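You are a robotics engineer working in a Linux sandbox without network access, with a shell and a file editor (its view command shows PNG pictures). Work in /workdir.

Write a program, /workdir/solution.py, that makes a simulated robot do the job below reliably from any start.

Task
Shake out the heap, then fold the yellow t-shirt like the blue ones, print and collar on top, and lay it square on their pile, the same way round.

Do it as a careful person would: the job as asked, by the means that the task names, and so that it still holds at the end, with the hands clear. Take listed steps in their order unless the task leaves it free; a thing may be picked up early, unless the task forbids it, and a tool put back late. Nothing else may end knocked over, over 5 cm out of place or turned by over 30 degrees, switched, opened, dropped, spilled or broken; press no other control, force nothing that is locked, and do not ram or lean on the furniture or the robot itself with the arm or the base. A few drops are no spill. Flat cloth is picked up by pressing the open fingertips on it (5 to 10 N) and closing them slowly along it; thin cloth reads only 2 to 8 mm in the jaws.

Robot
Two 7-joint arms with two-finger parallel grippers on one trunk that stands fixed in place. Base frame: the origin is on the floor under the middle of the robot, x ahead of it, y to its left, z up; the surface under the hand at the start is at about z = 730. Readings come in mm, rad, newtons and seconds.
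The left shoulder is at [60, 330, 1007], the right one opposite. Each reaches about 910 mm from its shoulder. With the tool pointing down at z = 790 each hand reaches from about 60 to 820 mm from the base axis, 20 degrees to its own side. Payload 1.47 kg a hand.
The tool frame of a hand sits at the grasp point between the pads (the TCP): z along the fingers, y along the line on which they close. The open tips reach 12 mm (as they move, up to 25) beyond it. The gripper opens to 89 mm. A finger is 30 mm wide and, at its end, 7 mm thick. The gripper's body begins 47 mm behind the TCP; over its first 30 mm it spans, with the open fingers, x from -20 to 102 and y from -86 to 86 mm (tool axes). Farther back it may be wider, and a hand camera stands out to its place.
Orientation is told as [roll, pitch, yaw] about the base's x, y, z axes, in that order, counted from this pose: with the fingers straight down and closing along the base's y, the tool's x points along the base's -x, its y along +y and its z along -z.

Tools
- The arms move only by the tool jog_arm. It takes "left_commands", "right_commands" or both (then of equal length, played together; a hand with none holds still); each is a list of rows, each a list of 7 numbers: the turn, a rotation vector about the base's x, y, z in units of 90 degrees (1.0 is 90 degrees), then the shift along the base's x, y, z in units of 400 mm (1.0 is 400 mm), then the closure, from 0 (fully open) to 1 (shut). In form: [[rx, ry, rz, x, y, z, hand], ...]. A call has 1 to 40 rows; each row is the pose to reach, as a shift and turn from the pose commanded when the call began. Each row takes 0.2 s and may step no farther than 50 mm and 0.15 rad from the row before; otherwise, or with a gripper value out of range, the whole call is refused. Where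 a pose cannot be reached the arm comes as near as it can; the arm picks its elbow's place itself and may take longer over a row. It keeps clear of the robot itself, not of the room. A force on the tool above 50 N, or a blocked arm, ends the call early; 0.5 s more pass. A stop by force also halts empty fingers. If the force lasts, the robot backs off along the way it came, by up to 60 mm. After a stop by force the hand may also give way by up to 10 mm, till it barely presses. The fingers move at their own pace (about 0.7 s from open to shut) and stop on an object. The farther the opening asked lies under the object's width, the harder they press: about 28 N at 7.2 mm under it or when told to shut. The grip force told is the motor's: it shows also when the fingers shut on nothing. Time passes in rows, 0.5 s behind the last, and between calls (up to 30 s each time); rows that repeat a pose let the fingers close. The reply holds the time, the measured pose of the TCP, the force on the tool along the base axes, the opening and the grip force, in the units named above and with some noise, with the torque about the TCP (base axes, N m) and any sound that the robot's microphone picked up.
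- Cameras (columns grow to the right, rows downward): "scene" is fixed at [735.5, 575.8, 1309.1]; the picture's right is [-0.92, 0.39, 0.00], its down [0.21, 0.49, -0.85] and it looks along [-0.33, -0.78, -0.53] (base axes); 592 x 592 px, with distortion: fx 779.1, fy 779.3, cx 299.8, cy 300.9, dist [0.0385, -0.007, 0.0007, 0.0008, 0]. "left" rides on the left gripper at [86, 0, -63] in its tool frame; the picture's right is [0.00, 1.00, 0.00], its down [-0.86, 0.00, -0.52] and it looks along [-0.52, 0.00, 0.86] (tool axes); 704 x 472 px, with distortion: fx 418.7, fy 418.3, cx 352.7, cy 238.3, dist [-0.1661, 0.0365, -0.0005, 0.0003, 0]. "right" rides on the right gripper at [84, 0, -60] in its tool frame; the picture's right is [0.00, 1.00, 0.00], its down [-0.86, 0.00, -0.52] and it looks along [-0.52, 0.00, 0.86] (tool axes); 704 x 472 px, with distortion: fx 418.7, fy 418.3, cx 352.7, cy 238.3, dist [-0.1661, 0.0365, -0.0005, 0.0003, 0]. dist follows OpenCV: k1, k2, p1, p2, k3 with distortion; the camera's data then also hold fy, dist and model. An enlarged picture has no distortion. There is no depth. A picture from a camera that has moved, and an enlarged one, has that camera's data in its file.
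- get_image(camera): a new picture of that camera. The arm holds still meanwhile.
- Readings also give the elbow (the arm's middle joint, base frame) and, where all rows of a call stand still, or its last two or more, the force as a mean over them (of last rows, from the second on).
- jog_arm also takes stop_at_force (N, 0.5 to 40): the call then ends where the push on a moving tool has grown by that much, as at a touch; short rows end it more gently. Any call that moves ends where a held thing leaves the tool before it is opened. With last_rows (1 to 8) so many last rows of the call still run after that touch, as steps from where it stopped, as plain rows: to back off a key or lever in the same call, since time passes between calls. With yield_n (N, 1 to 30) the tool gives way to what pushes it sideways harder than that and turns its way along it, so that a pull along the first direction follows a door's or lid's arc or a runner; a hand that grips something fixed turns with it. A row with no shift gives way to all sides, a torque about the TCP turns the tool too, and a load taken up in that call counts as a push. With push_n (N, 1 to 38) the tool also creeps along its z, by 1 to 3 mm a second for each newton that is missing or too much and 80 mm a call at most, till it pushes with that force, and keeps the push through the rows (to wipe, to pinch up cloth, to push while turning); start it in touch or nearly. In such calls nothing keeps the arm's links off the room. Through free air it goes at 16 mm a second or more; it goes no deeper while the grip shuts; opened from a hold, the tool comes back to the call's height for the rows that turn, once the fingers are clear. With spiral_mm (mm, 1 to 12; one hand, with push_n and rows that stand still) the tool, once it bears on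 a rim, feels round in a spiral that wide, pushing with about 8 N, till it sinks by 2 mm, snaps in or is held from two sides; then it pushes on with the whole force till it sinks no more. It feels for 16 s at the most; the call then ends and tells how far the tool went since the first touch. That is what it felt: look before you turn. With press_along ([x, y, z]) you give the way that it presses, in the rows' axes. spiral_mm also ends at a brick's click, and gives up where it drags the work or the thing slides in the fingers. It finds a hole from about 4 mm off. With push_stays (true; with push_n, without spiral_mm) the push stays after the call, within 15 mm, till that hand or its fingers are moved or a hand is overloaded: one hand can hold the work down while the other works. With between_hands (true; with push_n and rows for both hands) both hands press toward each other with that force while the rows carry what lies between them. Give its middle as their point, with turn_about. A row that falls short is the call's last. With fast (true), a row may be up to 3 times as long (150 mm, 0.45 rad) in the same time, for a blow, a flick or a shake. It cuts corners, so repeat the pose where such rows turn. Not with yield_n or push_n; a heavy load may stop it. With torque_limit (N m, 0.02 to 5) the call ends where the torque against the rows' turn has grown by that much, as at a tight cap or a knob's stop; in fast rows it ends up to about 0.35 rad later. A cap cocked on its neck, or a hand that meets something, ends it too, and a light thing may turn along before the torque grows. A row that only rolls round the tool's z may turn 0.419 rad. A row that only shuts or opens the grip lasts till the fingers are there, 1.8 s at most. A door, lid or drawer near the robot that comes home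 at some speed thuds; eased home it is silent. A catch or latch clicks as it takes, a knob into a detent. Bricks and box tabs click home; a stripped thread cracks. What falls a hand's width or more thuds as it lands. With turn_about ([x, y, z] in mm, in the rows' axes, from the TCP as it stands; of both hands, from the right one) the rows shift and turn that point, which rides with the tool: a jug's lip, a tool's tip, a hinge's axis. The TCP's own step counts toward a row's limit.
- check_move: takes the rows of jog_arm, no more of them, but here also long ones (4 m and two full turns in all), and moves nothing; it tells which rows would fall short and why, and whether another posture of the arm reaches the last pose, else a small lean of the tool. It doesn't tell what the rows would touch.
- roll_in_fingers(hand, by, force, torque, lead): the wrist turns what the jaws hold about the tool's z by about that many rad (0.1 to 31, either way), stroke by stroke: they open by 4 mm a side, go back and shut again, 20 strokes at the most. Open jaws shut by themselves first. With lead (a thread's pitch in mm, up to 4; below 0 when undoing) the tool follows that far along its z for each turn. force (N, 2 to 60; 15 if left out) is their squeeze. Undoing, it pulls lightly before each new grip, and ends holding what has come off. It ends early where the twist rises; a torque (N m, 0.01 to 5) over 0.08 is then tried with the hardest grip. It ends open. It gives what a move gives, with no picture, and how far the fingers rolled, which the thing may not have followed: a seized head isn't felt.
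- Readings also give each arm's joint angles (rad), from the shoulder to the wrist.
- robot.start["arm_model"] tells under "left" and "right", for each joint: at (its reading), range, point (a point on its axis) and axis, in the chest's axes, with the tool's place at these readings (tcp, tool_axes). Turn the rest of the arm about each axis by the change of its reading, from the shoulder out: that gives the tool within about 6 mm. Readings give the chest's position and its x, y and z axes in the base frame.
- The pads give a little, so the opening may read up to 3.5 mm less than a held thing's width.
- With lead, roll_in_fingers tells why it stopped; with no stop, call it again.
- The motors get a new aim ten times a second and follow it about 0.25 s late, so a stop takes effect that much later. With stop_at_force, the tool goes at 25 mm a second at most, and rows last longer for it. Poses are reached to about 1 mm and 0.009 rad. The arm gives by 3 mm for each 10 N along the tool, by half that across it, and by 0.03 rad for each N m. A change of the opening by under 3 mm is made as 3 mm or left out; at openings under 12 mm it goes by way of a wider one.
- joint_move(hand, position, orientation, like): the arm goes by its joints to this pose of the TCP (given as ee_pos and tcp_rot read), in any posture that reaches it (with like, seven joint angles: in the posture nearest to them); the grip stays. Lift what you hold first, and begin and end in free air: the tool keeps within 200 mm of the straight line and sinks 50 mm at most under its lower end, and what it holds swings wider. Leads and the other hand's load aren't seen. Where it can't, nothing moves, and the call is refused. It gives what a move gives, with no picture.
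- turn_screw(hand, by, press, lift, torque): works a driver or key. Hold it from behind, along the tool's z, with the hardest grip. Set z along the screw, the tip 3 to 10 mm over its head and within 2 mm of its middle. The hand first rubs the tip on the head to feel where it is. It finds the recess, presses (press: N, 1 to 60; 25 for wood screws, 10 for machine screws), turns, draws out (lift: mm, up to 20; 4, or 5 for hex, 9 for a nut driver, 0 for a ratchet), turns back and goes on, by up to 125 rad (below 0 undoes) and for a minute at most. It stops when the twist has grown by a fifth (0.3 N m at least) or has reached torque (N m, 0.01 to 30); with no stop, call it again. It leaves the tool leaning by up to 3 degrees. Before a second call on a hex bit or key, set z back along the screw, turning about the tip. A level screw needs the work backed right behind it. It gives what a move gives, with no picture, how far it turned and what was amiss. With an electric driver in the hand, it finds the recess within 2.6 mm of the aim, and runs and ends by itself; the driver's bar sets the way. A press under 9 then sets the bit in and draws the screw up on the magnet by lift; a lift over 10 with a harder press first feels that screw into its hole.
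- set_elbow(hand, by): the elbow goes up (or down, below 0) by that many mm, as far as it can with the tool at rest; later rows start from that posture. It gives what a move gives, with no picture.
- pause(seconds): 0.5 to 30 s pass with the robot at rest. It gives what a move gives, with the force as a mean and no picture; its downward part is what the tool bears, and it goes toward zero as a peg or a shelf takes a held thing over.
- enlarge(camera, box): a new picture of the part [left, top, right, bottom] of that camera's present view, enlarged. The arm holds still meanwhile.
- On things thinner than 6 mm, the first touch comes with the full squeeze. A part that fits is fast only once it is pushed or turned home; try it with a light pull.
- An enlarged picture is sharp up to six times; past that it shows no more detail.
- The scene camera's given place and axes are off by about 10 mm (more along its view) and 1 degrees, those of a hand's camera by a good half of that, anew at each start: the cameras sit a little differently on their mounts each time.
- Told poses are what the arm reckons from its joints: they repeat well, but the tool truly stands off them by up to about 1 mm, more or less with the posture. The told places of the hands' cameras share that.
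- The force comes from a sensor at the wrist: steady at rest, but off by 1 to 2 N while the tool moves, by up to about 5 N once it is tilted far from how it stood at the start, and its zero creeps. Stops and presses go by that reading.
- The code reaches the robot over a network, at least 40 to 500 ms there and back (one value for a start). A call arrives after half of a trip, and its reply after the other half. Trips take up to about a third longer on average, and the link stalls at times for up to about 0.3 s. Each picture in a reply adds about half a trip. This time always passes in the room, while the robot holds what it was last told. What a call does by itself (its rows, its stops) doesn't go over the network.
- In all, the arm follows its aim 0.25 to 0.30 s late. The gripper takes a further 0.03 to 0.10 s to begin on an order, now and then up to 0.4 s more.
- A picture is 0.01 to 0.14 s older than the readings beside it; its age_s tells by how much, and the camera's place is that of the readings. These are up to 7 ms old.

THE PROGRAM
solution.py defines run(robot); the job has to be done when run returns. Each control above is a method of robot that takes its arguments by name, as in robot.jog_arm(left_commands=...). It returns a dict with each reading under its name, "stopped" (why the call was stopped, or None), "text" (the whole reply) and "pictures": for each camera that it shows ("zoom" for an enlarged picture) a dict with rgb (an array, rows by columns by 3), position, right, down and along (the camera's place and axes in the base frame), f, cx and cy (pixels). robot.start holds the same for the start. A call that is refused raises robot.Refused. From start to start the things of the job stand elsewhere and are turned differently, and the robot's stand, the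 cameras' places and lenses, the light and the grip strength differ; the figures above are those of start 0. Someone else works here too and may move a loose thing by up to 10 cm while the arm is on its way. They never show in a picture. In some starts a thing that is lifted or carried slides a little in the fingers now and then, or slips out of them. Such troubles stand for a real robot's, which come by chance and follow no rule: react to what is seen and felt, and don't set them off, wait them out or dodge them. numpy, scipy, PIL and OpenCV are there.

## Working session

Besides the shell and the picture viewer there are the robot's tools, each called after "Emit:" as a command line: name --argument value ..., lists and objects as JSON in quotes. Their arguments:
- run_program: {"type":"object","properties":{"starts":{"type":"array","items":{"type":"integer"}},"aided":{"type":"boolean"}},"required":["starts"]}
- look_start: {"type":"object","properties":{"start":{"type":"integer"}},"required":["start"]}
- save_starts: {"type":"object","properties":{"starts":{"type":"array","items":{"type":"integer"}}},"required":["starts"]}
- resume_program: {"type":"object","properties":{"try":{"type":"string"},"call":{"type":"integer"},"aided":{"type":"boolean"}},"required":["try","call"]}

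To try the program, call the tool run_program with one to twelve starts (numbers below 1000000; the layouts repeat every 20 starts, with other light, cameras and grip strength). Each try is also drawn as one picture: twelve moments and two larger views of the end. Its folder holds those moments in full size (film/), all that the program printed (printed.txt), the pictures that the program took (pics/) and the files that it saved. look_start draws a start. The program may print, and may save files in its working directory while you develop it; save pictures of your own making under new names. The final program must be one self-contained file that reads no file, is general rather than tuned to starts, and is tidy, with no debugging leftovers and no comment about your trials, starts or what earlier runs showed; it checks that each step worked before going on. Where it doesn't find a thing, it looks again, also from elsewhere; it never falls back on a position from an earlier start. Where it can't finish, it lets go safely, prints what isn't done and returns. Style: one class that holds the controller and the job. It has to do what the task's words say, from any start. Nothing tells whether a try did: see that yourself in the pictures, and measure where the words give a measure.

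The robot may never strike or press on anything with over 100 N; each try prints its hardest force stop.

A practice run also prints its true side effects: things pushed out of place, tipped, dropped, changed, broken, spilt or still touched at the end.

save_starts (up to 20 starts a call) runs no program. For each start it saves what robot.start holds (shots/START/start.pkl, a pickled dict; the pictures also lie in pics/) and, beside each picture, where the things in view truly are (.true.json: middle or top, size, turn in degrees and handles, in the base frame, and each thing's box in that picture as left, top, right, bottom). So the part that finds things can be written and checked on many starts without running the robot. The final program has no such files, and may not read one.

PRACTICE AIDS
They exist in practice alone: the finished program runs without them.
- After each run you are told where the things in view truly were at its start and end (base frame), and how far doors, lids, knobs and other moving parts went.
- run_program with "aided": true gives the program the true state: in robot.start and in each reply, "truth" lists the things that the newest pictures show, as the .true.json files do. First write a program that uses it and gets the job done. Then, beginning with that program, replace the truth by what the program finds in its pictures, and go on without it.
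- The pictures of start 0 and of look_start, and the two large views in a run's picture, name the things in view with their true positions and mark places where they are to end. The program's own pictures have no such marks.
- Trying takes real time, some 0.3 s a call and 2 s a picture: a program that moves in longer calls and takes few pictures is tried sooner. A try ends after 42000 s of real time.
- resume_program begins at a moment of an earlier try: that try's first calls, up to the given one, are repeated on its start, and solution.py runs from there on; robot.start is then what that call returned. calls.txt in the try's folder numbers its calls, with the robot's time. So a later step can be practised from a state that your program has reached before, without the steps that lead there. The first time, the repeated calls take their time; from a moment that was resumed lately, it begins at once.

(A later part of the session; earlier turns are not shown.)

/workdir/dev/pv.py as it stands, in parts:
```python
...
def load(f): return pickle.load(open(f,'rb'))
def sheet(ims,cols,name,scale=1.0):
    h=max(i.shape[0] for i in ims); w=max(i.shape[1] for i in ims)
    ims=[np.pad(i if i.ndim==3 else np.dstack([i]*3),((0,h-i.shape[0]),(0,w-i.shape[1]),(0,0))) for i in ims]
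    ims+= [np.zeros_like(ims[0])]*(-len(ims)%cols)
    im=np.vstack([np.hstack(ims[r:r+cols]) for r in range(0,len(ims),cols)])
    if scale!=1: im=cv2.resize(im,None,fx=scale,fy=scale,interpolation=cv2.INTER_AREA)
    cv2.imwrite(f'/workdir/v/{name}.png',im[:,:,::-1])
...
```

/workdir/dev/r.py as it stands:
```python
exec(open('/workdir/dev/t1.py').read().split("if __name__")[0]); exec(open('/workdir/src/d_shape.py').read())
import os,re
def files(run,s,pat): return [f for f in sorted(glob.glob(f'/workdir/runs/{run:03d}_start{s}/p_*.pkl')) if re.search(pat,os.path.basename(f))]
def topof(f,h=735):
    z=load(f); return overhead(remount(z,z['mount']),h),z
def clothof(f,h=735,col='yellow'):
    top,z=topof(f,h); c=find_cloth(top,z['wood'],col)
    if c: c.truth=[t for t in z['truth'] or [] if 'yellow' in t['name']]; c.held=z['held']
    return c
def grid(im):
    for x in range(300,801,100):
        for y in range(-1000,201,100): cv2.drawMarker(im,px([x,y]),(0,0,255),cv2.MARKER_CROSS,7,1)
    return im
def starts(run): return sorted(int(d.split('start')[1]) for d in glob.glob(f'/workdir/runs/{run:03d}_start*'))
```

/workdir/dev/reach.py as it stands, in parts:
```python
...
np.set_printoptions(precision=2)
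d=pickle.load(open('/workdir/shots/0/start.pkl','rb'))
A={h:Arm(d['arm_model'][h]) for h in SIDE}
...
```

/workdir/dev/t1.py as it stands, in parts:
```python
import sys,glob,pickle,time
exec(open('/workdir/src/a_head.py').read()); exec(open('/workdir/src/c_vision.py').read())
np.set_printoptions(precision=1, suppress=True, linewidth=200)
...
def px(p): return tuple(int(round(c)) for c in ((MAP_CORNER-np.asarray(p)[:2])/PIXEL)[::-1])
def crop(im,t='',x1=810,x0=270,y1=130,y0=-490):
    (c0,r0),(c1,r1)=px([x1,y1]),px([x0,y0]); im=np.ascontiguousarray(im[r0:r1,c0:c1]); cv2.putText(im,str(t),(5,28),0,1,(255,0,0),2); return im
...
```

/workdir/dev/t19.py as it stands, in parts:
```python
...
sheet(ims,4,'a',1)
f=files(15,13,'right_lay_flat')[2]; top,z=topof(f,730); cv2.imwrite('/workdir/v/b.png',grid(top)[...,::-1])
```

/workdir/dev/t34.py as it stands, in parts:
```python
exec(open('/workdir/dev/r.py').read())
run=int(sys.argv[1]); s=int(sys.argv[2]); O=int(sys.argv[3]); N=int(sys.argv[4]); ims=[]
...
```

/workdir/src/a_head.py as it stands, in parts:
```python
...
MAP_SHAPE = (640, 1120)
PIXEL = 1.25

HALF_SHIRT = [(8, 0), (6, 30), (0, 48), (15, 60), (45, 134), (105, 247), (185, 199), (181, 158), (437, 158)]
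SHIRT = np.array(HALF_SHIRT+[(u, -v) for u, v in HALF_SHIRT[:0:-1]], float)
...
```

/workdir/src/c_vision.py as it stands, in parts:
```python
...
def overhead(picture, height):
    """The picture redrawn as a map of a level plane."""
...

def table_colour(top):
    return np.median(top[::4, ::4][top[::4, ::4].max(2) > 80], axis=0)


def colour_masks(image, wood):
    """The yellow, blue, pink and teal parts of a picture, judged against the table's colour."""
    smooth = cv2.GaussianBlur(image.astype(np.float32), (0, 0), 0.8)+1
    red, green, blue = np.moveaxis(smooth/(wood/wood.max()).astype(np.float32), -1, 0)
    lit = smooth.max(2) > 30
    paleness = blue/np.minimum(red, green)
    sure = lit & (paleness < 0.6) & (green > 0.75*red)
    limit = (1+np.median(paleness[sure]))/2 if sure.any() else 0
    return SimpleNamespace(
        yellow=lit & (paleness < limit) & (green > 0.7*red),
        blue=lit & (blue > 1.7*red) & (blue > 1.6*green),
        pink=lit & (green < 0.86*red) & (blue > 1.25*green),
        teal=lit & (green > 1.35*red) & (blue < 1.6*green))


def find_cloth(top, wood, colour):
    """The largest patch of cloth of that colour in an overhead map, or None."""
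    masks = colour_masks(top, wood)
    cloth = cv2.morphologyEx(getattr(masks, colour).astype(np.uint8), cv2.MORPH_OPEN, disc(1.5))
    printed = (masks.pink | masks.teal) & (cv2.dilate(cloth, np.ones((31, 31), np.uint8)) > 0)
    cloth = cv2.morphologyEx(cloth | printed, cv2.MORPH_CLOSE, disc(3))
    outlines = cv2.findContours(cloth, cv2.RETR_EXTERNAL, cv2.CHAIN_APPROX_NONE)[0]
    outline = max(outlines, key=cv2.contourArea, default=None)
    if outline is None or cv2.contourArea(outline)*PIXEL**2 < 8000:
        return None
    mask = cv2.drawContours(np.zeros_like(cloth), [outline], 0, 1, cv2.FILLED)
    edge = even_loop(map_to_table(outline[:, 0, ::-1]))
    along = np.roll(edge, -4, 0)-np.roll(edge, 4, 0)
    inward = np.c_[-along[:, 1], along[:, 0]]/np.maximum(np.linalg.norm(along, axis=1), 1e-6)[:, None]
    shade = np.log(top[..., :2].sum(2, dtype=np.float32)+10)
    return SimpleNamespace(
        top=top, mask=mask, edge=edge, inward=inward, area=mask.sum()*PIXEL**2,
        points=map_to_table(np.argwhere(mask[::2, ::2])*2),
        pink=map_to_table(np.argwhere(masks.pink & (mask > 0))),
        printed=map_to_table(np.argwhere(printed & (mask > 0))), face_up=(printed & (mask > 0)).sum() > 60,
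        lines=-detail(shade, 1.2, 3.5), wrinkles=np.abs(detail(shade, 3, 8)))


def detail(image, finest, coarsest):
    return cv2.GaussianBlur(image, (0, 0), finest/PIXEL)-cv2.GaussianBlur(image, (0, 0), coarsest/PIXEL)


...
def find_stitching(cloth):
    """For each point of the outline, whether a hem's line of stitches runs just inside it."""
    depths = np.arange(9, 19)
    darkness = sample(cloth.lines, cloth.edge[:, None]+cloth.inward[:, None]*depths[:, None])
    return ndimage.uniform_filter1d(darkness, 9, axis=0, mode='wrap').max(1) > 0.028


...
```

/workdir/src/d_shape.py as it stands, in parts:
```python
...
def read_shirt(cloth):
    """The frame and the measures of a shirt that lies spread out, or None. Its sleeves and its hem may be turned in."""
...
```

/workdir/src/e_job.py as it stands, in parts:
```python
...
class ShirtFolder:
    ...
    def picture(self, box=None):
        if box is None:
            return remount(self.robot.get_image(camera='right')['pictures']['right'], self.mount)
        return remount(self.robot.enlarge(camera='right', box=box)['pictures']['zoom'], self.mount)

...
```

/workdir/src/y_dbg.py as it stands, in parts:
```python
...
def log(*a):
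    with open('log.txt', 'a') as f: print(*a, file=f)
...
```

Emit:
save_starts --starts '[238,239,240,241,242,243,244,245,246,247,248,249,250,251,252,253,254,255,256,257]'

```text
shots/238: start.pkl, pics/000_scene.true.json, pics/000_right.true.json, pics/000_left.true.json
shots/239: start.pkl, pics/000_scene.true.json, pics/000_right.true.json, pics/000_left.true.json
shots/240: start.pkl, pics/000_scene.true.json, pics/000_right.true.json, pics/000_left.true.json
shots/241: start.pkl, pics/000_scene.true.json, pics/000_right.true.json, pics/000_left.true.json
shots/242: start.pkl, pics/000_scene.true.json, pics/000_right.true.json, pics/000_left.true.json
shots/243: start.pkl, pics/000_scene.true.json, pics/000_right.true.json, pics/000_left.true.json
shots/244: start.pkl, pics/000_scene.true.json, pics/000_right.true.json, pics/000_left.true.json
shots/245: start.pkl, pics/000_scene.true.json, pics/000_right.true.json, pics/000_left.true.json
shots/246: start.pkl, pics/000_scene.true.json, pics/000_right.true.json, pics/000_left.true.json
shots/247: start.pkl, pics/000_scene.true.json, pics/000_right.true.json, pics/000_left.true.json
shots/248: start.pkl, pics/000_scene.true.json, pics/000_right.true.json, pics/000_left.true.json
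shots/249: start.pkl, pics/000_scene.true.json, pics/000_right.true.json, pics/000_left.true.json
shots/250: start.pkl, pics/000_scene.true.json, pics/000_right.true.json, pics/000_left.true.json
shots/251: start.pkl, pics/000_scene.true.json, pics/000_right.true.json, pics/000_left.true.json
shots/252: start.pkl, pics/000_scene.true.json, pics/000_right.true.json, pics/000_left.true.json
shots/253: start.pkl, pics/000_scene.true.json, pics/000_right.true.json, pics/000_left.true.json
shots/254: start.pkl, pics/000_scene.true.json, pics/000_right.true.json, pics/000_left.true.json
shots/255: start.pkl, pics/000_scene.true.json, pics/000_right.true.json, pics/000_left.true.json
shots/256: start.pkl, pics/000_scene.true.json, pics/000_right.true.json, pics/000_left.true.json
shots/257: start.pkl, pics/000_scene.true.json, pics/000_right.true.json, pics/000_left.true.json
```

Emit:
save_starts --starts '[258,259,260,261,262,263,264,265,266,267,268,269,270,271,272,273,274,275,276,277]'

```text
shots/258: start.pkl, pics/000_scene.true.json, pics/000_right.true.json, pics/000_left.true.json
shots/259: start.pkl, pics/000_scene.true.json, pics/000_right.true.json, pics/000_left.true.json
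shots/260: start.pkl, pics/000_scene.true.json, pics/000_right.true.json, pics/000_left.true.json
shots/261: start.pkl, pics/000_scene.true.json, pics/000_right.true.json, pics/000_left.true.json
shots/262: start.pkl, pics/000_scene.true.json, pics/000_right.true.json, pics/000_left.true.json
shots/263: start.pkl, pics/000_scene.true.json, pics/000_right.true.json, pics/000_left.true.json
shots/264: start.pkl, pics/000_scene.true.json, pics/000_right.true.json, pics/000_left.true.json
shots/265: start.pkl, pics/000_scene.true.json, pics/000_right.true.json, pics/000_left.true.json
shots/266: start.pkl, pics/000_scene.true.json, pics/000_right.true.json, pics/000_left.true.json
shots/267: start.pkl, pics/000_scene.true.json, pics/000_right.true.json, pics/000_left.true.json
shots/268: start.pkl, pics/000_scene.true.json, pics/000_right.true.json, pics/000_left.true.json
shots/269: start.pkl, pics/000_scene.true.json, pics/000_right.true.json, pics/000_left.true.json
shots/270: start.pkl, pics/000_scene.true.json, pics/000_right.true.json, pics/000_left.true.json
shots/271: start.pkl, pics/000_scene.true.json, pics/000_right.true.json, pics/000_left.true.json
shots/272: start.pkl, pics/000_scene.true.json, pics/000_right.true.json, pics/000_left.true.json
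shots/273: start.pkl, pics/000_scene.true.json, pics/000_right.true.json, pics/000_left.true.json
shots/274: start.pkl, pics/000_scene.true.json, pics/000_right.true.json, pics/000_left.true.json
shots/275: start.pkl, pics/000_scene.true.json, pics/000_right.true.json, pics/000_left.true.json
shots/276: start.pkl, pics/000_scene.true.json, pics/000_right.true.json, pics/000_left.true.json
shots/277: start.pkl, pics/000_scene.true.json, pics/000_right.true.json, pics/000_left.true.json
```

```bash
cd /workdir/dev; cat > t35.py <<'E'
exec(open('/workdir/dev/r.py').read())
rows=[]
for s in sorted(int(d) for d in os.listdir('/workdir/shots')):
    st=load(f'/workdir/shots/{s}/start.pkl'); r=[s]
    for cam in ('right','left','scene'):
        top=overhead(st['pictures'][cam],730); r+=list(table_colour(top))
    rows.append(r)
rows=np.array(rows); o=np.argsort(rows[:,3])
np.set_printoptions(precision=0); print(len(rows)); print(rows[o[:8]]); print(rows[o[-14:]])
for k in (3,6,9): print(np.percentile(rows[:,k],[0,5,25,50,75,95,100]))
ims=[]
for s in list(rows[o[:2],0])+list(rows[o[-6:],0]):
    st=load(f'/workdir/shots/{int(s)}/start.pkl')
    for cam in ('right','left','scene'):
        im=cv2.resize(st['pictures'][cam]['rgb'],(352,236)); cv2.putText(im,f'{int(s)} {cam}',(5,25),0,.8,(255,0,0),2); ims.append(im)
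sheet(ims,6,'a',0.85)
E
python3 t35.py
```

```text
109
[[247. 158. 130.  91. 203. 173. 125. 187. 168. 124.]
 [  2. 159. 135.  97. 161. 139.  99. 162. 142. 101.]
 [229. 165. 141.  97. 197. 176. 129. 200. 178. 124.]
 [215. 161. 137.  98. 201. 165. 119. 196. 171. 121.]
 [214. 168. 145. 101. 208. 174. 120. 179. 144. 100.]
 [243. 161. 141. 102. 179. 161. 119. 190. 165. 121.]
 [249. 163. 144. 106. 209. 187. 141. 160. 146. 111.]
 [239. 173. 144. 106. 203. 180. 137. 157. 143. 112.]]
[[ 12. 183. 169. 134. 209. 197. 157. 180. 160. 118.]
 [241. 209. 182. 135. 187. 171. 127. 188. 168. 122.]
 [242. 196. 177. 135. 243. 216. 165. 196. 172. 121.]
 [228. 213. 188. 136. 204. 179. 128. 197. 175. 131.]
 [224. 199. 182. 137. 192. 173. 132. 212. 194. 149.]
 [ 11. 211. 184. 139. 182. 167. 126. 158. 142. 106.]
 [ 37. 209. 186. 144. 223. 190. 138. 175. 156. 113.]
 [259. 220. 192. 144. 199. 185. 146. 169. 146. 101.]
 [209. 187. 177. 146. 186. 171. 138. 146. 137. 111.]
 [ 57. 212. 192. 146. 202. 183. 140. 173. 143. 100.]
 [275. 216. 195. 151. 190. 174. 142. 194. 178. 142.]
 [260. 218. 201. 159. 159. 148. 115. 164. 151. 125.]
 [201. 251. 228. 177. 183. 171. 131. 176. 161. 121.]
 [108. 255. 254. 197. 185. 185. 148. 198. 175. 125.]]
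[ 91. 104. 115. 121. 131. 145. 197.]
[ 99. 111. 120. 129. 138. 154. 183.]
[ 97. 101. 108. 116. 125. 139. 150.]
```

View /workdir/v/a.png

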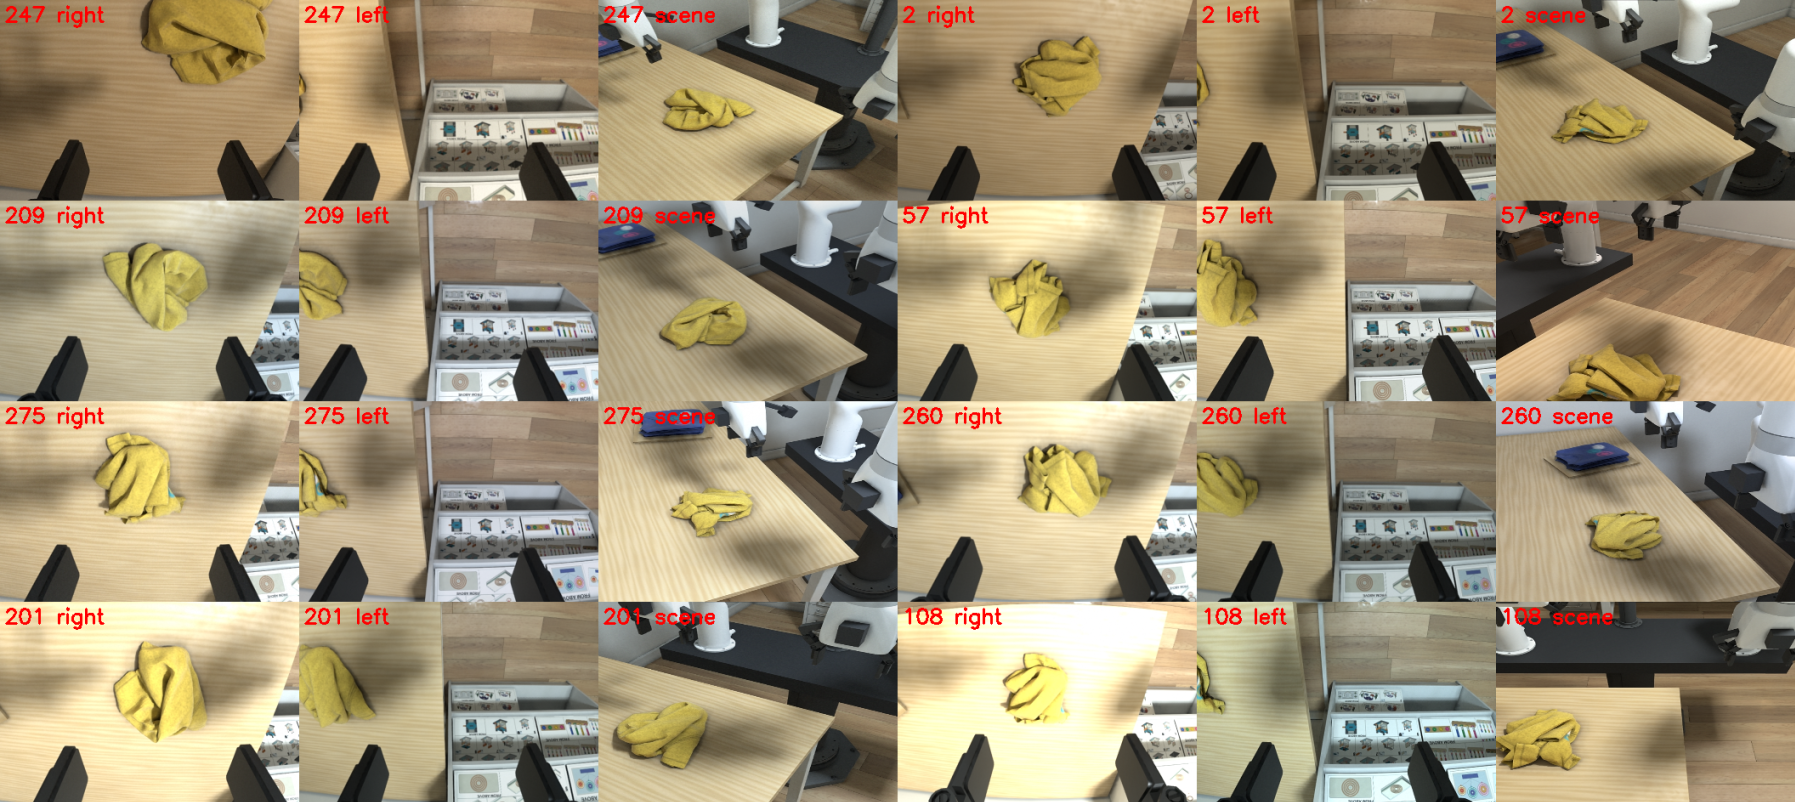

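```bash
cd /workdir/dev; python3 - <<'E'
exec(open('/workdir/dev/r.py').read())
ims=[]
for k in (2,12,8):
    f=files(20,108,'right_lay_flat')[k]; top,z=topof(f)
    for im in (top,np.repeat(top[...,2:],3,2)): ims.append(crop(im.copy(),k,900,250,200,-700))
    print(z['wood'])
    for x in (700,500,400):
        r=px([x,0])[1]; print(x,[tuple(int(v) for v in top[r,px([0,y])[0]][1:]) for y in range(100,-701,-50)])
sheet(ims,3,'a',0.85)
E
```

```text
[255. 254. 194.]
700 [(255, 238), (255, 242), (255, 248), (255, 253), (255, 212), (255, 137), (255, 124), (254, 122), (255, 190), (255, 203), (255, 205), (255, 218), (255, 202), (239, 178), (221, 164), (222, 168), (220, 170)]
500 [(254, 254), (255, 255), (255, 255), (255, 254), (255, 140), (255, 137), (255, 127), (255, 134), (254, 128), (254, 118), (254, 198), (255, 197), (255, 208), (254, 199), (245, 183), (171, 120), (64, 102)]
400 [(255, 255), (255, 255), (255, 254), (254, 254), (255, 146), (255, 141), (254, 139), (255, 133), (254, 121), (254, 132), (255, 224), (255, 202), (255, 203), (254, 214), (251, 187), (242, 177), (189, 140)]
[255. 255. 207.]
700 [(255, 241), (255, 246), (255, 252), (255, 255), (255, 231), (255, 235), (255, 247), (255, 239), (255, 223), (255, 206), (255, 211), (254, 221), (255, 204), (242, 179), (226, 168), (229, 174), (225, 174)]
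500 [(255, 255), (254, 254), (255, 255), (255, 254), (253, 144), (255, 141), (255, 135), (254, 137), (254, 129), (255, 134), (254, 209), (255, 202), (255, 211), (255, 198), (247, 185), (177, 128), (63, 100)]
400 [(255, 255), (254, 254), (254, 255), (254, 255), (254, 145), (255, 123), (255, 128), (255, 124), (185, 73), (255, 135), (254, 224), (254, 204), (255, 207), (255, 217), (255, 191), (245, 180), (202, 151)]
[255. 254. 189.]
700 [(254, 254), (255, 255), (255, 255), (255, 255), (255, 208), (255, 148), (254, 167), (255, 242), (255, 239), (255, 222), (255, 227), (255, 238), (255, 220), (254, 196), (242, 181), (242, 183), (240, 185)]
500 [(254, 254), (254, 254), (255, 255), (255, 136), (254, 159), (255, 154), (255, 149), (255, 141), (246, 125), (252, 225), (255, 225), (254, 217), (255, 228), (255, 214), (254, 202), (192, 139), (69, 109)]
400 [(255, 254), (254, 254), (255, 144), (255, 161), (254, 149), (255, 155), (255, 149), (255, 149), (255, 212), (255, 244), (255, 245), (254, 221), (255, 223), (254, 232), (255, 205), (255, 193), (207, 155)]
```

View /workdir/v/a.png

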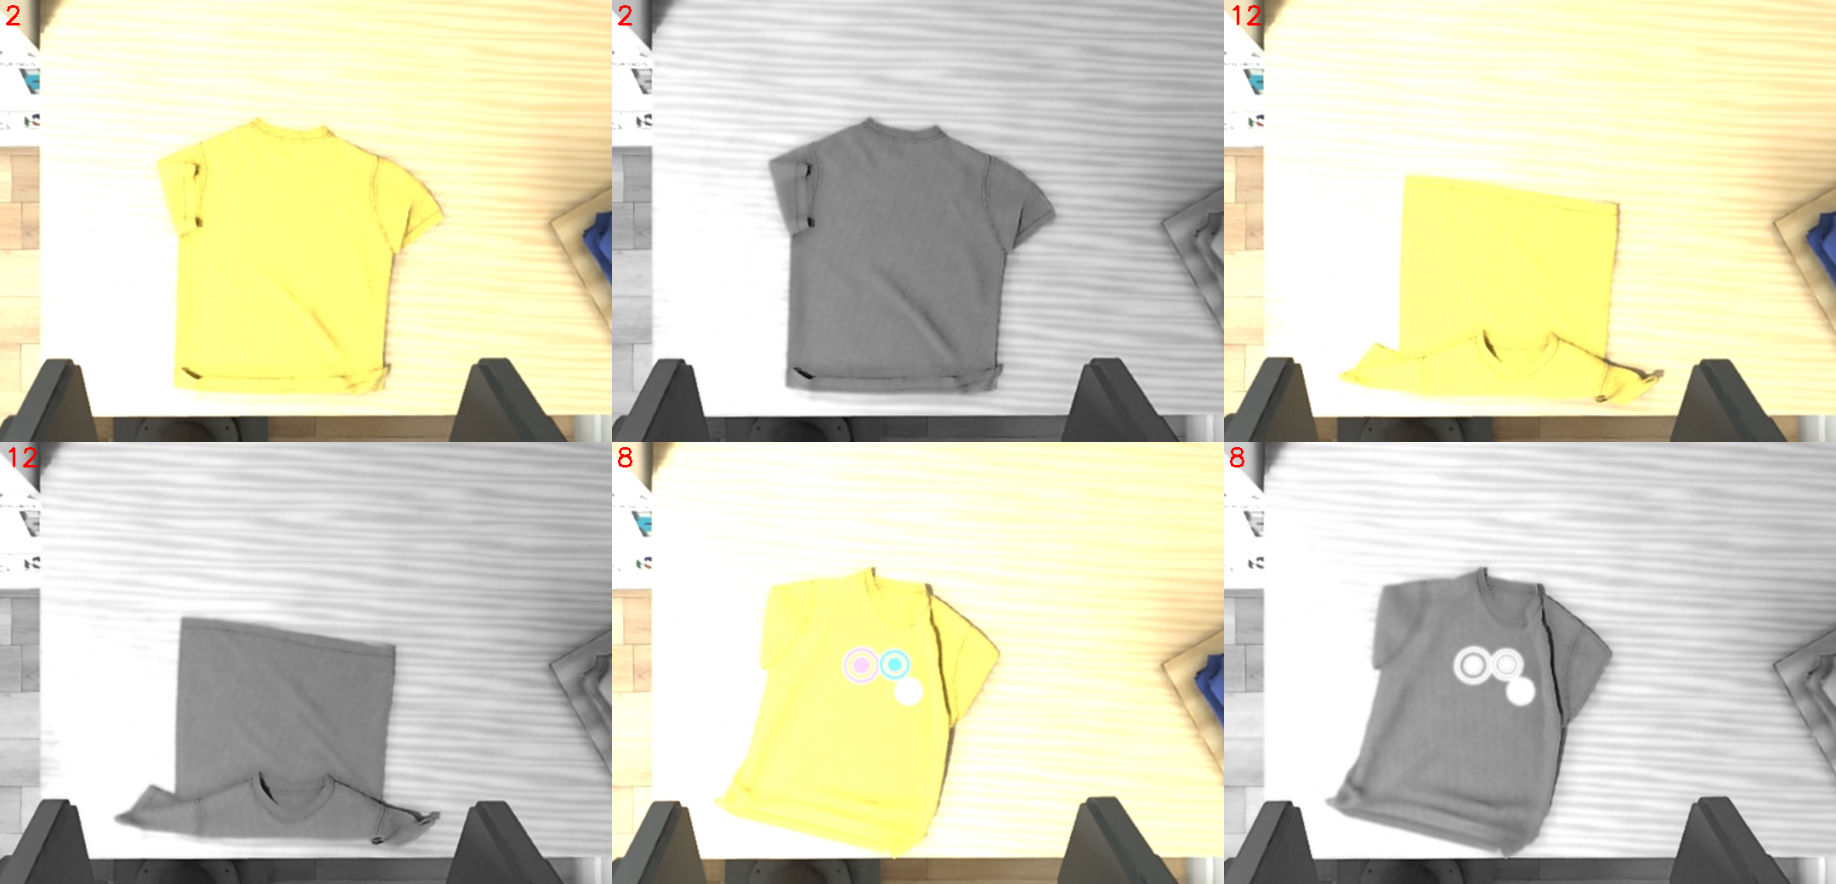

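```bash
cd /workdir/src; cp c_vision.py ../dev/c_vision_020.py; cp e_job.py ../dev/e_job_020.py; cp d_shape.py ../dev/d_shape_020.py
python3 - <<'E'
p='c_vision.py'; s=open(p).read()
def rep(a,b,n=1):
    global s
    assert s.count(a)==n,(a,s.count(a)); s=s.replace(a,b)
rep('''def table_colour(top):
    return np.median(top[::4, ::4][top[::4, ::4].max(2) > 80], axis=0)
''','''def table_colour(top):
    colours = top[:550:4, 110::4].reshape(-1, 3)
    return np.median(colours[(colours.max(1) > 80) & (colours.max(1) < GLARE)], axis=0)
''')
rep('''    """The yellow, blue, pink and teal parts of a picture, judged against the table's colour."""
''','''    """The yellow, blue, pink and teal parts of a picture, judged against the table's colour.

    Glare clips red first, then green. It makes all colours paler, and never the table's yellower.
    """
''')
rep('''    lit = smooth.max(2) > 30
    paleness = blue/np.minimum(red, green)
''','''    lit, red_clipped, green_clipped = smooth.max(2) > 30, smooth[..., 0] > GLARE, smooth[..., 1] > GLARE
    paleness = blue/np.where(red_clipped, green, np.minimum(red, green))
''')
rep('''        yellow=lit & (paleness < limit) & (green > 0.7*red),
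''','''        yellow=lit & (paleness < np.where(green_clipped, 0.91, limit)) & (green > 0.7*red),
''')
rep('''        pink=lit & (green < 0.86*red) & (blue > 1.25*green),
''','''        pink=lit & (green < np.where(red_clipped, 0.98, 0.86)*red) & (blue > 1.25*green),
''')
rep('''    shade = np.log(top[..., :2].sum(2, dtype=np.float32)+10)
''','''    shade = shading(top)
''')
rep('''def detail(image''','''def shading(top):
    """How bright the yellow cloth is, as a logarithm. Where glare clips a colour, the next one stands in."""
    red, green, blue = np.moveaxis(top.astype(np.float32), -1, 0)
    green = np.maximum(green, 2.1*blue*(green > GLARE))
    return np.log(np.maximum(red, 1.1*green*(red > GLARE))+green+10)


def detail(image''')
open(p,'w').write(s)
p='a_head.py'; s=open(p).read()
rep("PIXEL = 1.25\n","PIXEL = 1.25\nGLARE = 248         # brighter colours may be clipped\n")
open(p,'w').write(s)
E
cd ../dev; cat > t36.py <<'E'
exec(open('/workdir/dev/r.py').read())
O=dict(globals()); exec(open('/workdir/dev/c_vision_020.py').read(),O); exec(open('/workdir/dev/d_shape_020.py').read(),O)
from multiprocessing import Pool
def prev(f):
    d=os.path.dirname(f); n=int(os.path.basename(f)[2:5]); return glob.glob(f'{d}/p_{n-1:03d}_*')[0]
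def both(f,h=735,col='yellow'):
    top,z=topof(f,h); wide=topof(prev(f),h)[0]
    return find_cloth(top,table_colour(wide),col),O['find_cloth'](top,z['wood'],col),table_colour(wide),z['wood']
def one(a):
    run,s=a; out=[]
    lf=files(run,s,'zoom_lay_flat'); 
    for f,h,col in [(lf[0],735,'yellow'),(lf[1],735,'yellow'),(lf[-1],735,'yellow')]+[(f,794,'yellow') for f in files(run,s,'zoom_inspect')[:1]]+[(files(run,s,'zoom_find_pile')[1],778,'blue')]:
        n,o,w,w0=both(f,h,col)
        t=f'{(n.area-o.area)/len(o.edge)/2:+.1f}'
        if 'inspect' in f or col=='blue': t+=f' pink {len(o.pink)}>{len(n.pink)}'
        elif f==lf[1]: t+=f' st {O["find_stitching"](o).sum()}>{find_stitching(n).sum()}'
        elif f==lf[-1] and read_shirt(n) and O['read_shirt'](o): t+=f' r {O["read_shirt"](o).roughness*1000:.0f}>{read_shirt(n).roughness*1000:.0f} wood {w0[2]/w0[1]:.3f}>{w[2]/w[1]:.3f}'
        out.append(t)
    return f'{run} {s}: '+' | '.join(out)
if __name__=='__main__':
    for o in Pool(2).map(one,[(r,s) for r in (16,19,20) for s in starts(r)]): print(o)
    ims=[]
    for k,f in enumerate(files(20,108,'zoom_lay_flat')[:20]):
        n,o,w,w0=both(f); im=n.top.copy(); st=find_stitching(n)
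        for p,s in zip(n.edge,st): cv2.circle(im,px(p),2 if s else 0,(255,0,0) if s else (0,0,0),-1)
        for p in n.pink[::3]: cv2.circle(im,px(p),0,(0,0,255),-1)
        sh=read_shirt(n); ims.append(crop(im,f'{k} {n.area/1000:.0f} {w[2]/w[1]:.2f} '+(f'{sh.roughness*1000:.0f}' if sh else ''),830,250,150,-520))
    sheet(ims,5,'a',0.62)
E
time python3 t36.py
```

```text
16 1: +0.2 | +0.3 st 256>254 | +0.5 r 26>26 wood 0.710>0.721 | -0.0 pink 865>973 | +0.0 pink 1621>1630
16 2: -0.0 | -0.6 st 276>270 | -0.4 r 30>31 wood 0.673>0.654 | -0.1 pink 957>973 | +0.0 pink 1686>1692
16 3: -0.1 | -0.9 st 358>360 | -0.3 r 26>26 wood 0.696>0.683 | -0.1 pink 981>1003 | +0.0 pink 1654>1649
16 4: -0.1 | +0.5 st 295>290 | +1.1 r 39>39 wood 0.668>0.684 | -0.2 pink 957>973 | +0.0 pink 1633>1642
16 7: -0.4 | -0.3 st 325>319 | -0.4 r 18>18 wood 0.702>0.686 | -0.0 pink 978>982 | +0.0 pink 1633>1638
16 9: +0.0 | +0.1 st 226>222 | +1.8 r 20>20 wood 0.691>0.723 | -0.5 pink 1000>1025 | +0.1 pink 1689>1697
16 10: -0.1 | -0.8 st 276>264 | -0.2 r 81>82 wood 0.694>0.682 | +0.0 pink 1664>1686
16 11: -0.2 | -0.6 st 337>337 | -0.9 r 31>31 wood 0.688>0.663 | -0.6 pink 980>998 | +0.0 pink 1677>1688
16 14: +0.0 | -0.1 st 277>276 | -0.3 r 29>29 wood 0.703>0.693 | -0.6 pink 957>994 | +0.0 pink 1582>1593
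16 15: -0.1 | -0.1 st 180>181 | -0.5 r 29>29 wood 0.696>0.686 | -0.1 pink 972>988 | -0.0 pink 1672>1665
16 18: -0.4 | -0.5 st 364>361 | -0.5 r 72>72 wood 0.701>0.686 | -0.4 pink 966>989 | +0.0 pink 1650>1658
16 19: -0.9 | -0.4 st 244>237 | -0.4 r 61>63 wood 0.747>0.725 | -0.8 pink 992>1025 | +0.0 pink 1656>1628
19 3: -0.2 | -0.1 st 396>398 | -0.2 r 31>31 wood 0.700>0.688 | -0.1 pink 1006>1017 | +0.0 pink 1666>1650
19 4: -0.5 | -0.3 st 312>317 | -0.5 r 20>20 wood 0.661>0.648 | -0.2 pink 977>1000 | +0.0 pink 1652>1658
19 5: -0.4 | -0.4 st 318>333 | -0.4 r 22>22 wood 0.766>0.741 | -0.1 pink 968>985 | +0.0 pink 1641>1648
19 6: -0.1 | -0.2 st 304>301 | -0.6 r 20>20 wood 0.652>0.637 | -0.0 pink 1013>1025 | +0.0 pink 1640>1656
19 9: -0.2 | +1.1 st 212>212 | -0.2 r 22>22 wood 0.686>0.674 | -0.6 pink 952>1036 | +0.1 pink 1670>1664
19 10: -0.1 | -0.8 st 288>319 | -0.6 r 22>22 wood 0.686>0.677 | -0.2 pink 1017>1039 | +0.0 pink 1674>1688
19 13: -0.4 | -0.3 st 248>251 | -0.8 r 30>30 wood 0.712>0.698 | -0.0 pink 958>970 | -0.0 pink 1652>1654
19 14: -0.1 | -0.3 st 239>234 | -1.5 r 21>22 wood 0.703>0.689 | -0.1 pink 944>962 | +0.0 pink 1618>1627
19 15: -0.1 | -0.4 st 158>169 | +0.0 r 50>50 wood 0.705>0.707 | -0.1 pink 935>954 | -0.0 pink 1657>1660
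19 16: -0.1 | -0.2 st 224>236 | -0.4 r 25>25 wood 0.720>0.704 | -0.4 pink 948>964 | +0.1 pink 1657>1668
19 18: -0.2 | -0.7 st 343>350 | -0.4 r 20>20 wood 0.705>0.695 | -0.2 pink 1012>1039 | +0.0 pink 1642>1644
19 19: -1.2 | -0.2 st 236>235 | -0.3 r 49>50 wood 0.753>0.734 | -0.3 pink 908>920 | -0.0 pink 1649>1632
20 100: -0.2 | -0.5 st 269>278 | -0.6 r 19>19 wood 0.741>0.713 | -0.3 pink 978>985 | +0.0 pink 1666>1656
20 101: -0.5 | -0.3 st 233>232 | -0.3 r 19>20 wood 0.766>0.749 | -0.6 pink 981>997 | -0.0 pink 1652>1643
20 102: -0.1 | -0.1 st 140>140 | -0.7 r 21>21 wood 0.689>0.665 | -0.0 pink 996>1002 | +0.0 pink 1674>1681
20 107: -0.1 | -0.4 st 329>336 | -0.9 r 39>39 wood 0.653>0.635 | -0.1 pink 1002>1011 | +0.0 pink 1670>1674
20 108: +4.8 | +62.5 st 114>745 | +40.7 | +0.1 pink 1596>1575
20 111: -0.2 | -0.4 st 279>284 | -0.6 r 28>28 wood 0.661>0.643 | -0.1 pink 965>984 | +0.0 pink 1636>1641
20 112: -0.1 | -0.1 st 293>304 | -0.0 r 35>36 wood 0.706>0.705 | -0.1 pink 996>1008 | -0.0 pink 1635>1628
20 115: -0.2 | -0.5 st 214>229 | -0.2 | -0.0 pink 1680>1682
20 116: -0.0 | -0.1 st 228>226 | -0.4 r 33>33 wood 0.709>0.689 | -0.1 pink 1022>1038 | +0.0 pink 1655>1659
20 117: -0.1 | -0.4 st 291>279 | -0.4 r 20>20 wood 0.700>0.682 | -0.1 pink 890>916 | +0.1 pink 1659>1669
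20 118: -0.0 | -0.6 st 355>361 | -0.6 r 22>22 wood 0.703>0.682 | -0.1 pink 1006>1025 | +0.1 pink 1674>1683
20 119: -1.3 | -0.4 st 216>220 | -0.7 r 22>22 wood 0.724>0.710 | -0.1 pink 975>985 | +0.0 pink 1671>1660
real	0m28.639s
user	0m45.830s
sys	0m1.844s
```

View /workdir/v/a.png

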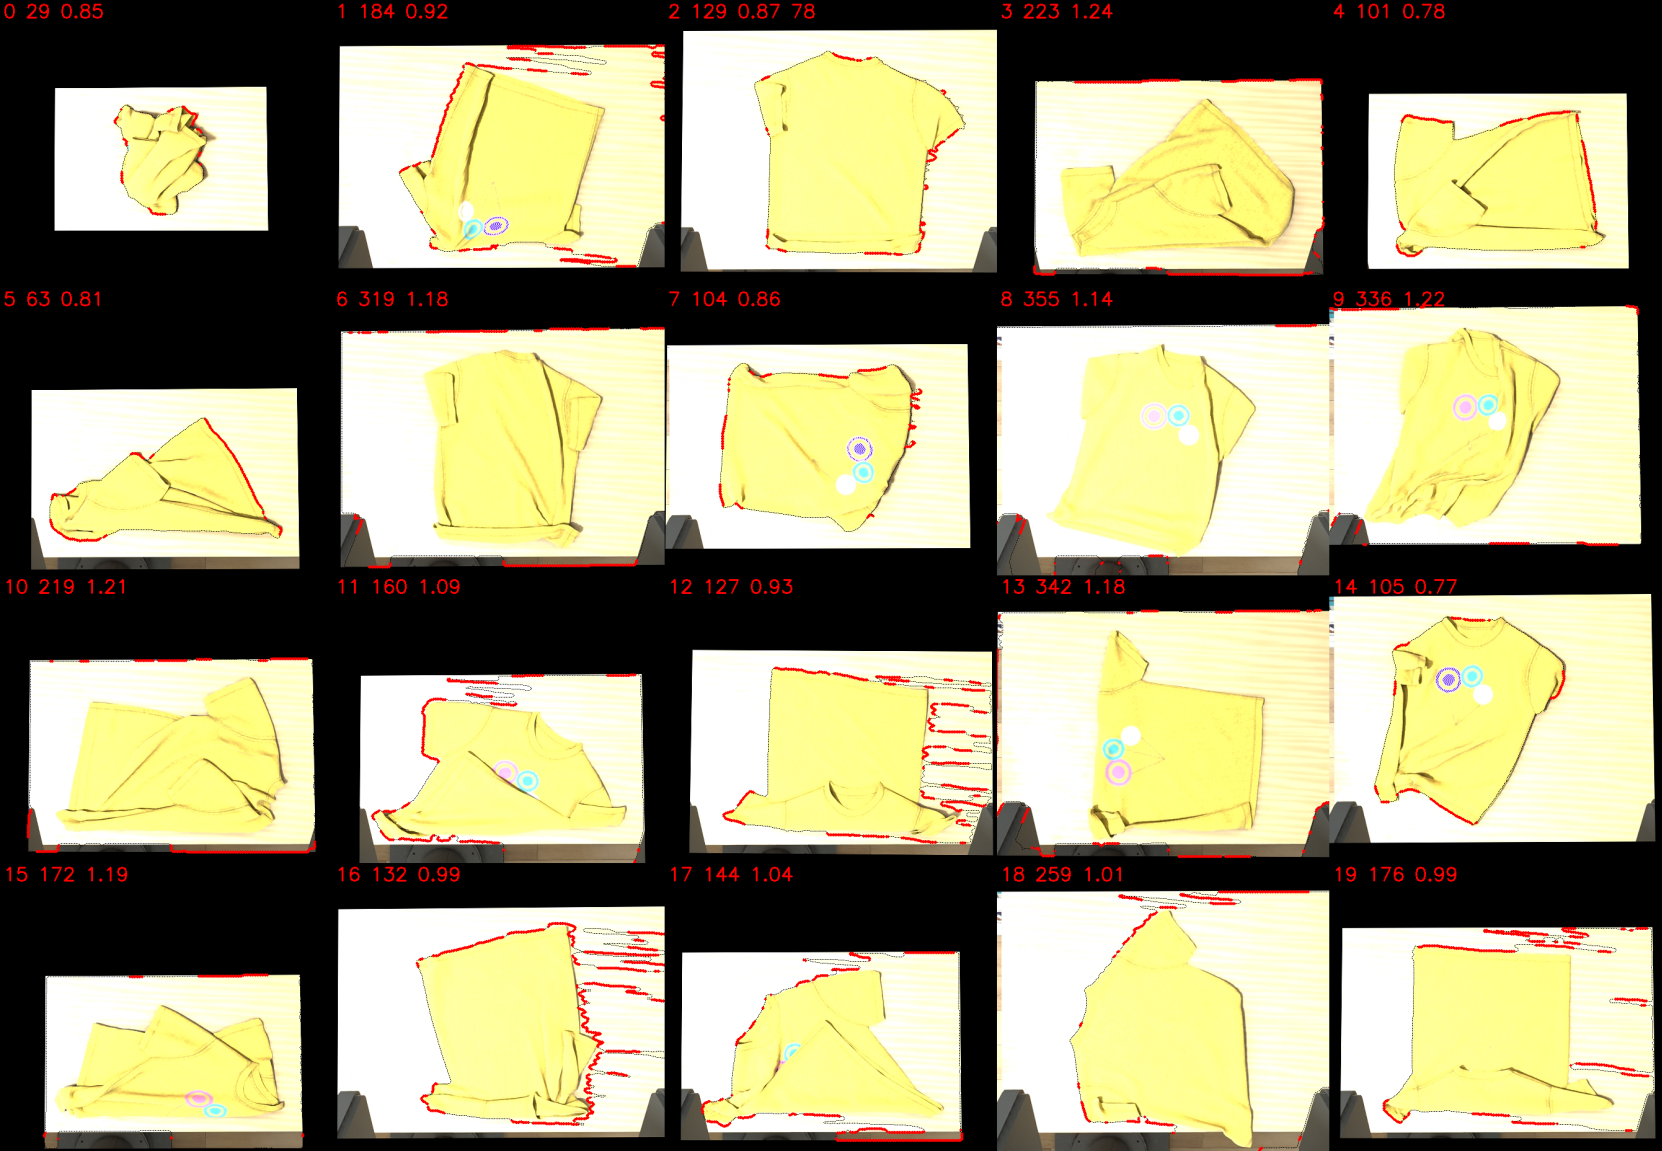

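```bash
cd /workdir/src; python3 - <<'E'
p='c_vision.py'; s=open(p).read()
def rep(a,b,n=1):
    global s
    assert s.count(a)==n,(a,s.count(a)); s=s.replace(a,b)
rep('''    colours = top[:550:4, 110::4].reshape(-1, 3)
    return np.median(colours[(colours.max(1) > 80) & (colours.max(1) < GLARE)], axis=0)
''','''    """The colour of the table's wood in an overhead map, where glare doesn't clip it."""
    colours = top[:550:4, 110::4].reshape(-1, 3)
    red, green, blue = colours.T
    wooden = (green > 70) & (red > 0.97*green) & (blue > 0.57*green) & (blue < 0.9*green)
    return np.median(colours[wooden & (red <= max(GLARE, np.percentile(red[wooden], 2)))], axis=0)
''')
open(p,'w').write(s)
E
cd ../dev; time python3 t36.py | cut -c1-150
```

```text
16 1: +0.3 | +0.4 st 256>250 | +1.0 r 26>26 wood 0.710>0.756 | +0.3 pink 865>948 | +0.1 pink 1621>1605
16 2: -0.0 | +0.3 st 276>270 | +1.3 r 30>31 wood 0.673>0.732 | +0.1 pink 957>952 | +0.3 pink 1686>1644
16 3: +0.1 | +0.4 st 358>356 | +0.5 r 26>26 wood 0.696>0.741 | +0.0 pink 981>982 | +0.2 pink 1654>1644
16 4: -0.0 | +0.9 st 295>290 | +1.9 r 39>39 wood 0.668>0.716 | +0.0 pink 957>959 | +0.2 pink 1633>1638
16 7: +0.0 | +0.4 st 325>329 | +1.4 r 18>18 wood 0.702>0.749 | +0.1 pink 978>962 | +0.2 pink 1633>1621
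16 9: +0.4 | +1.0 st 226>232 | +2.0 r 20>20 wood 0.691>0.738 | +0.1 pink 1000>1008 | +0.3 pink 1689>1633
16 10: +0.1 | +0.3 st 276>284 | +0.6 r 81>81 wood 0.694>0.740 | +0.2 pink 1664>1658
16 11: +0.1 | +1.2 st 337>355 | +1.8 r 31>31 wood 0.688>0.757 | +0.1 pink 980>967 | +0.4 pink 1677>1659
16 14: +0.1 | +0.4 st 277>273 | +1.6 r 29>30 wood 0.703>0.746 | -0.1 pink 957>963 | +0.1 pink 1582>1581
16 15: -0.0 | +0.3 st 180>185 | +0.8 r 29>28 wood 0.696>0.747 | +0.0 pink 972>963 | +0.3 pink 1672>1645
16 18: -0.0 | +0.3 st 364>366 | +0.8 r 72>70 wood 0.701>0.751 | +0.3 pink 966>954 | +0.2 pink 1650>1646
16 19: -0.0 | +0.4 st 244>246 | +1.0 r 61>63 wood 0.747>0.793 | +0.0 pink 992>984 | +0.2 pink 1656>1632
19 3: +0.0 | +0.4 st 396>400 | +0.4 r 31>31 wood 0.700>0.737 | +0.0 pink 1006>1004 | +0.2 pink 1666>1644
19 4: -0.0 | +0.4 st 312>313 | +1.5 r 20>20 wood 0.661>0.713 | +0.1 pink 977>968 | +0.2 pink 1652>1655
19 5: +0.0 | +0.6 st 318>322 | +1.2 r 22>23 wood 0.766>0.811 | +0.0 pink 968>965 | +0.2 pink 1641>1615
19 6: +0.0 | +0.4 st 304>315 | +1.4 r 20>20 wood 0.652>0.703 | +0.1 pink 1013>1009 | +0.2 pink 1640>1674
19 9: +0.1 | +1.3 st 212>216 | +1.7 r 22>22 wood 0.686>0.742 | +0.1 pink 952>995 | +0.3 pink 1670>1628
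19 10: +0.1 | +0.4 st 288>293 | +1.1 r 22>22 wood 0.686>0.739 | +0.0 pink 1017>1008 | +0.2 pink 1674>1667
19 13: +0.3 | +0.5 st 248>257 | +1.3 r 30>30 wood 0.712>0.766 | +0.1 pink 958>942 | +0.3 pink 1652>1639
19 14: +0.1 | +0.3 st 239>245 | +0.5 r 21>21 wood 0.703>0.745 | -0.0 pink 944>942 | +0.1 pink 1618>1616
19 15: +0.0 | +0.5 st 158>153 | +0.7 r 50>50 wood 0.705>0.749 | +0.1 pink 935>930 | +0.2 pink 1657>1645
19 16: +0.0 | +0.2 st 224>246 | +1.5 r 25>25 wood 0.720>0.770 | +0.1 pink 948>939 | +0.2 pink 1657>1633
19 18: -0.1 | +0.4 st 343>353 | +1.2 r 20>19 wood 0.705>0.753 | +0.3 pink 1012>1012 | +0.2 pink 1642>1633
19 19: -0.4 | +0.7 st 236>234 | +0.7 r 49>50 wood 0.753>0.795 | +0.1 pink 908>888 | +0.2 pink 1649>1632
20 100: -0.0 | +0.8 st 269>284 | +1.0 r 19>19 wood 0.741>0.797 | +0.2 pink 978>962 | +0.3 pink 1666>1651
20 101: +0.4 | +0.7 st 233>233 | +1.0 r 19>20 wood 0.766>0.811 | +0.1 pink 981>963 | +0.2 pink 1652>1638
20 102: +0.0 | +0.1 st 140>141 | +1.4 r 21>21 wood 0.689>0.745 | +0.1 pink 996>973 | +0.4 pink 1674>1637
20 107: -0.0 | +0.3 st 329>337 | +0.7 r 39>39 wood 0.653>0.701 | +0.1 pink 1002>976 | +0.1 pink 1670>1699
20 108: +3.6 | +0.7 st 114>237 | +0.8 | +0.4 pink 1596>1559
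20 111: -0.0 | +0.5 st 279>283 | +1.9 r 28>28 wood 0.661>0.707 | +0.1 pink 965>947 | +0.2 pink 1636>1666
20 112: -0.1 | +0.1 st 293>303 | +0.6 r 35>35 wood 0.706>0.747 | +0.1 pink 996>999 | +0.2 pink 1635>1629
20 115: +0.0 | +0.7 st 214>207 | +0.1 | +0.4 pink 1680>1656
20 116: +0.0 | +0.1 st 228>227 | +0.9 r 33>33 wood 0.709>0.753 | +0.1 pink 1022>1008 | +0.2 pink 1655>1620
20 117: -0.0 | +0.2 st 291>284 | +0.7 r 20>20 wood 0.700>0.750 | +0.0 pink 890>879 | +0.2 pink 1659>1640
20 118: +0.0 | +0.4 st 355>359 | +0.7 r 22>22 wood 0.703>0.750 | +0.0 pink 1006>1000 | +0.2 pink 1674>1657
20 119: -0.6 | +0.5 st 216>214 | +1.2 r 22>22 wood 0.724>0.769 | +0.1 pink 975>956 | +0.1 pink 1671>1665
real	0m24.720s
user	0m40.636s
sys	0m1.585s
```

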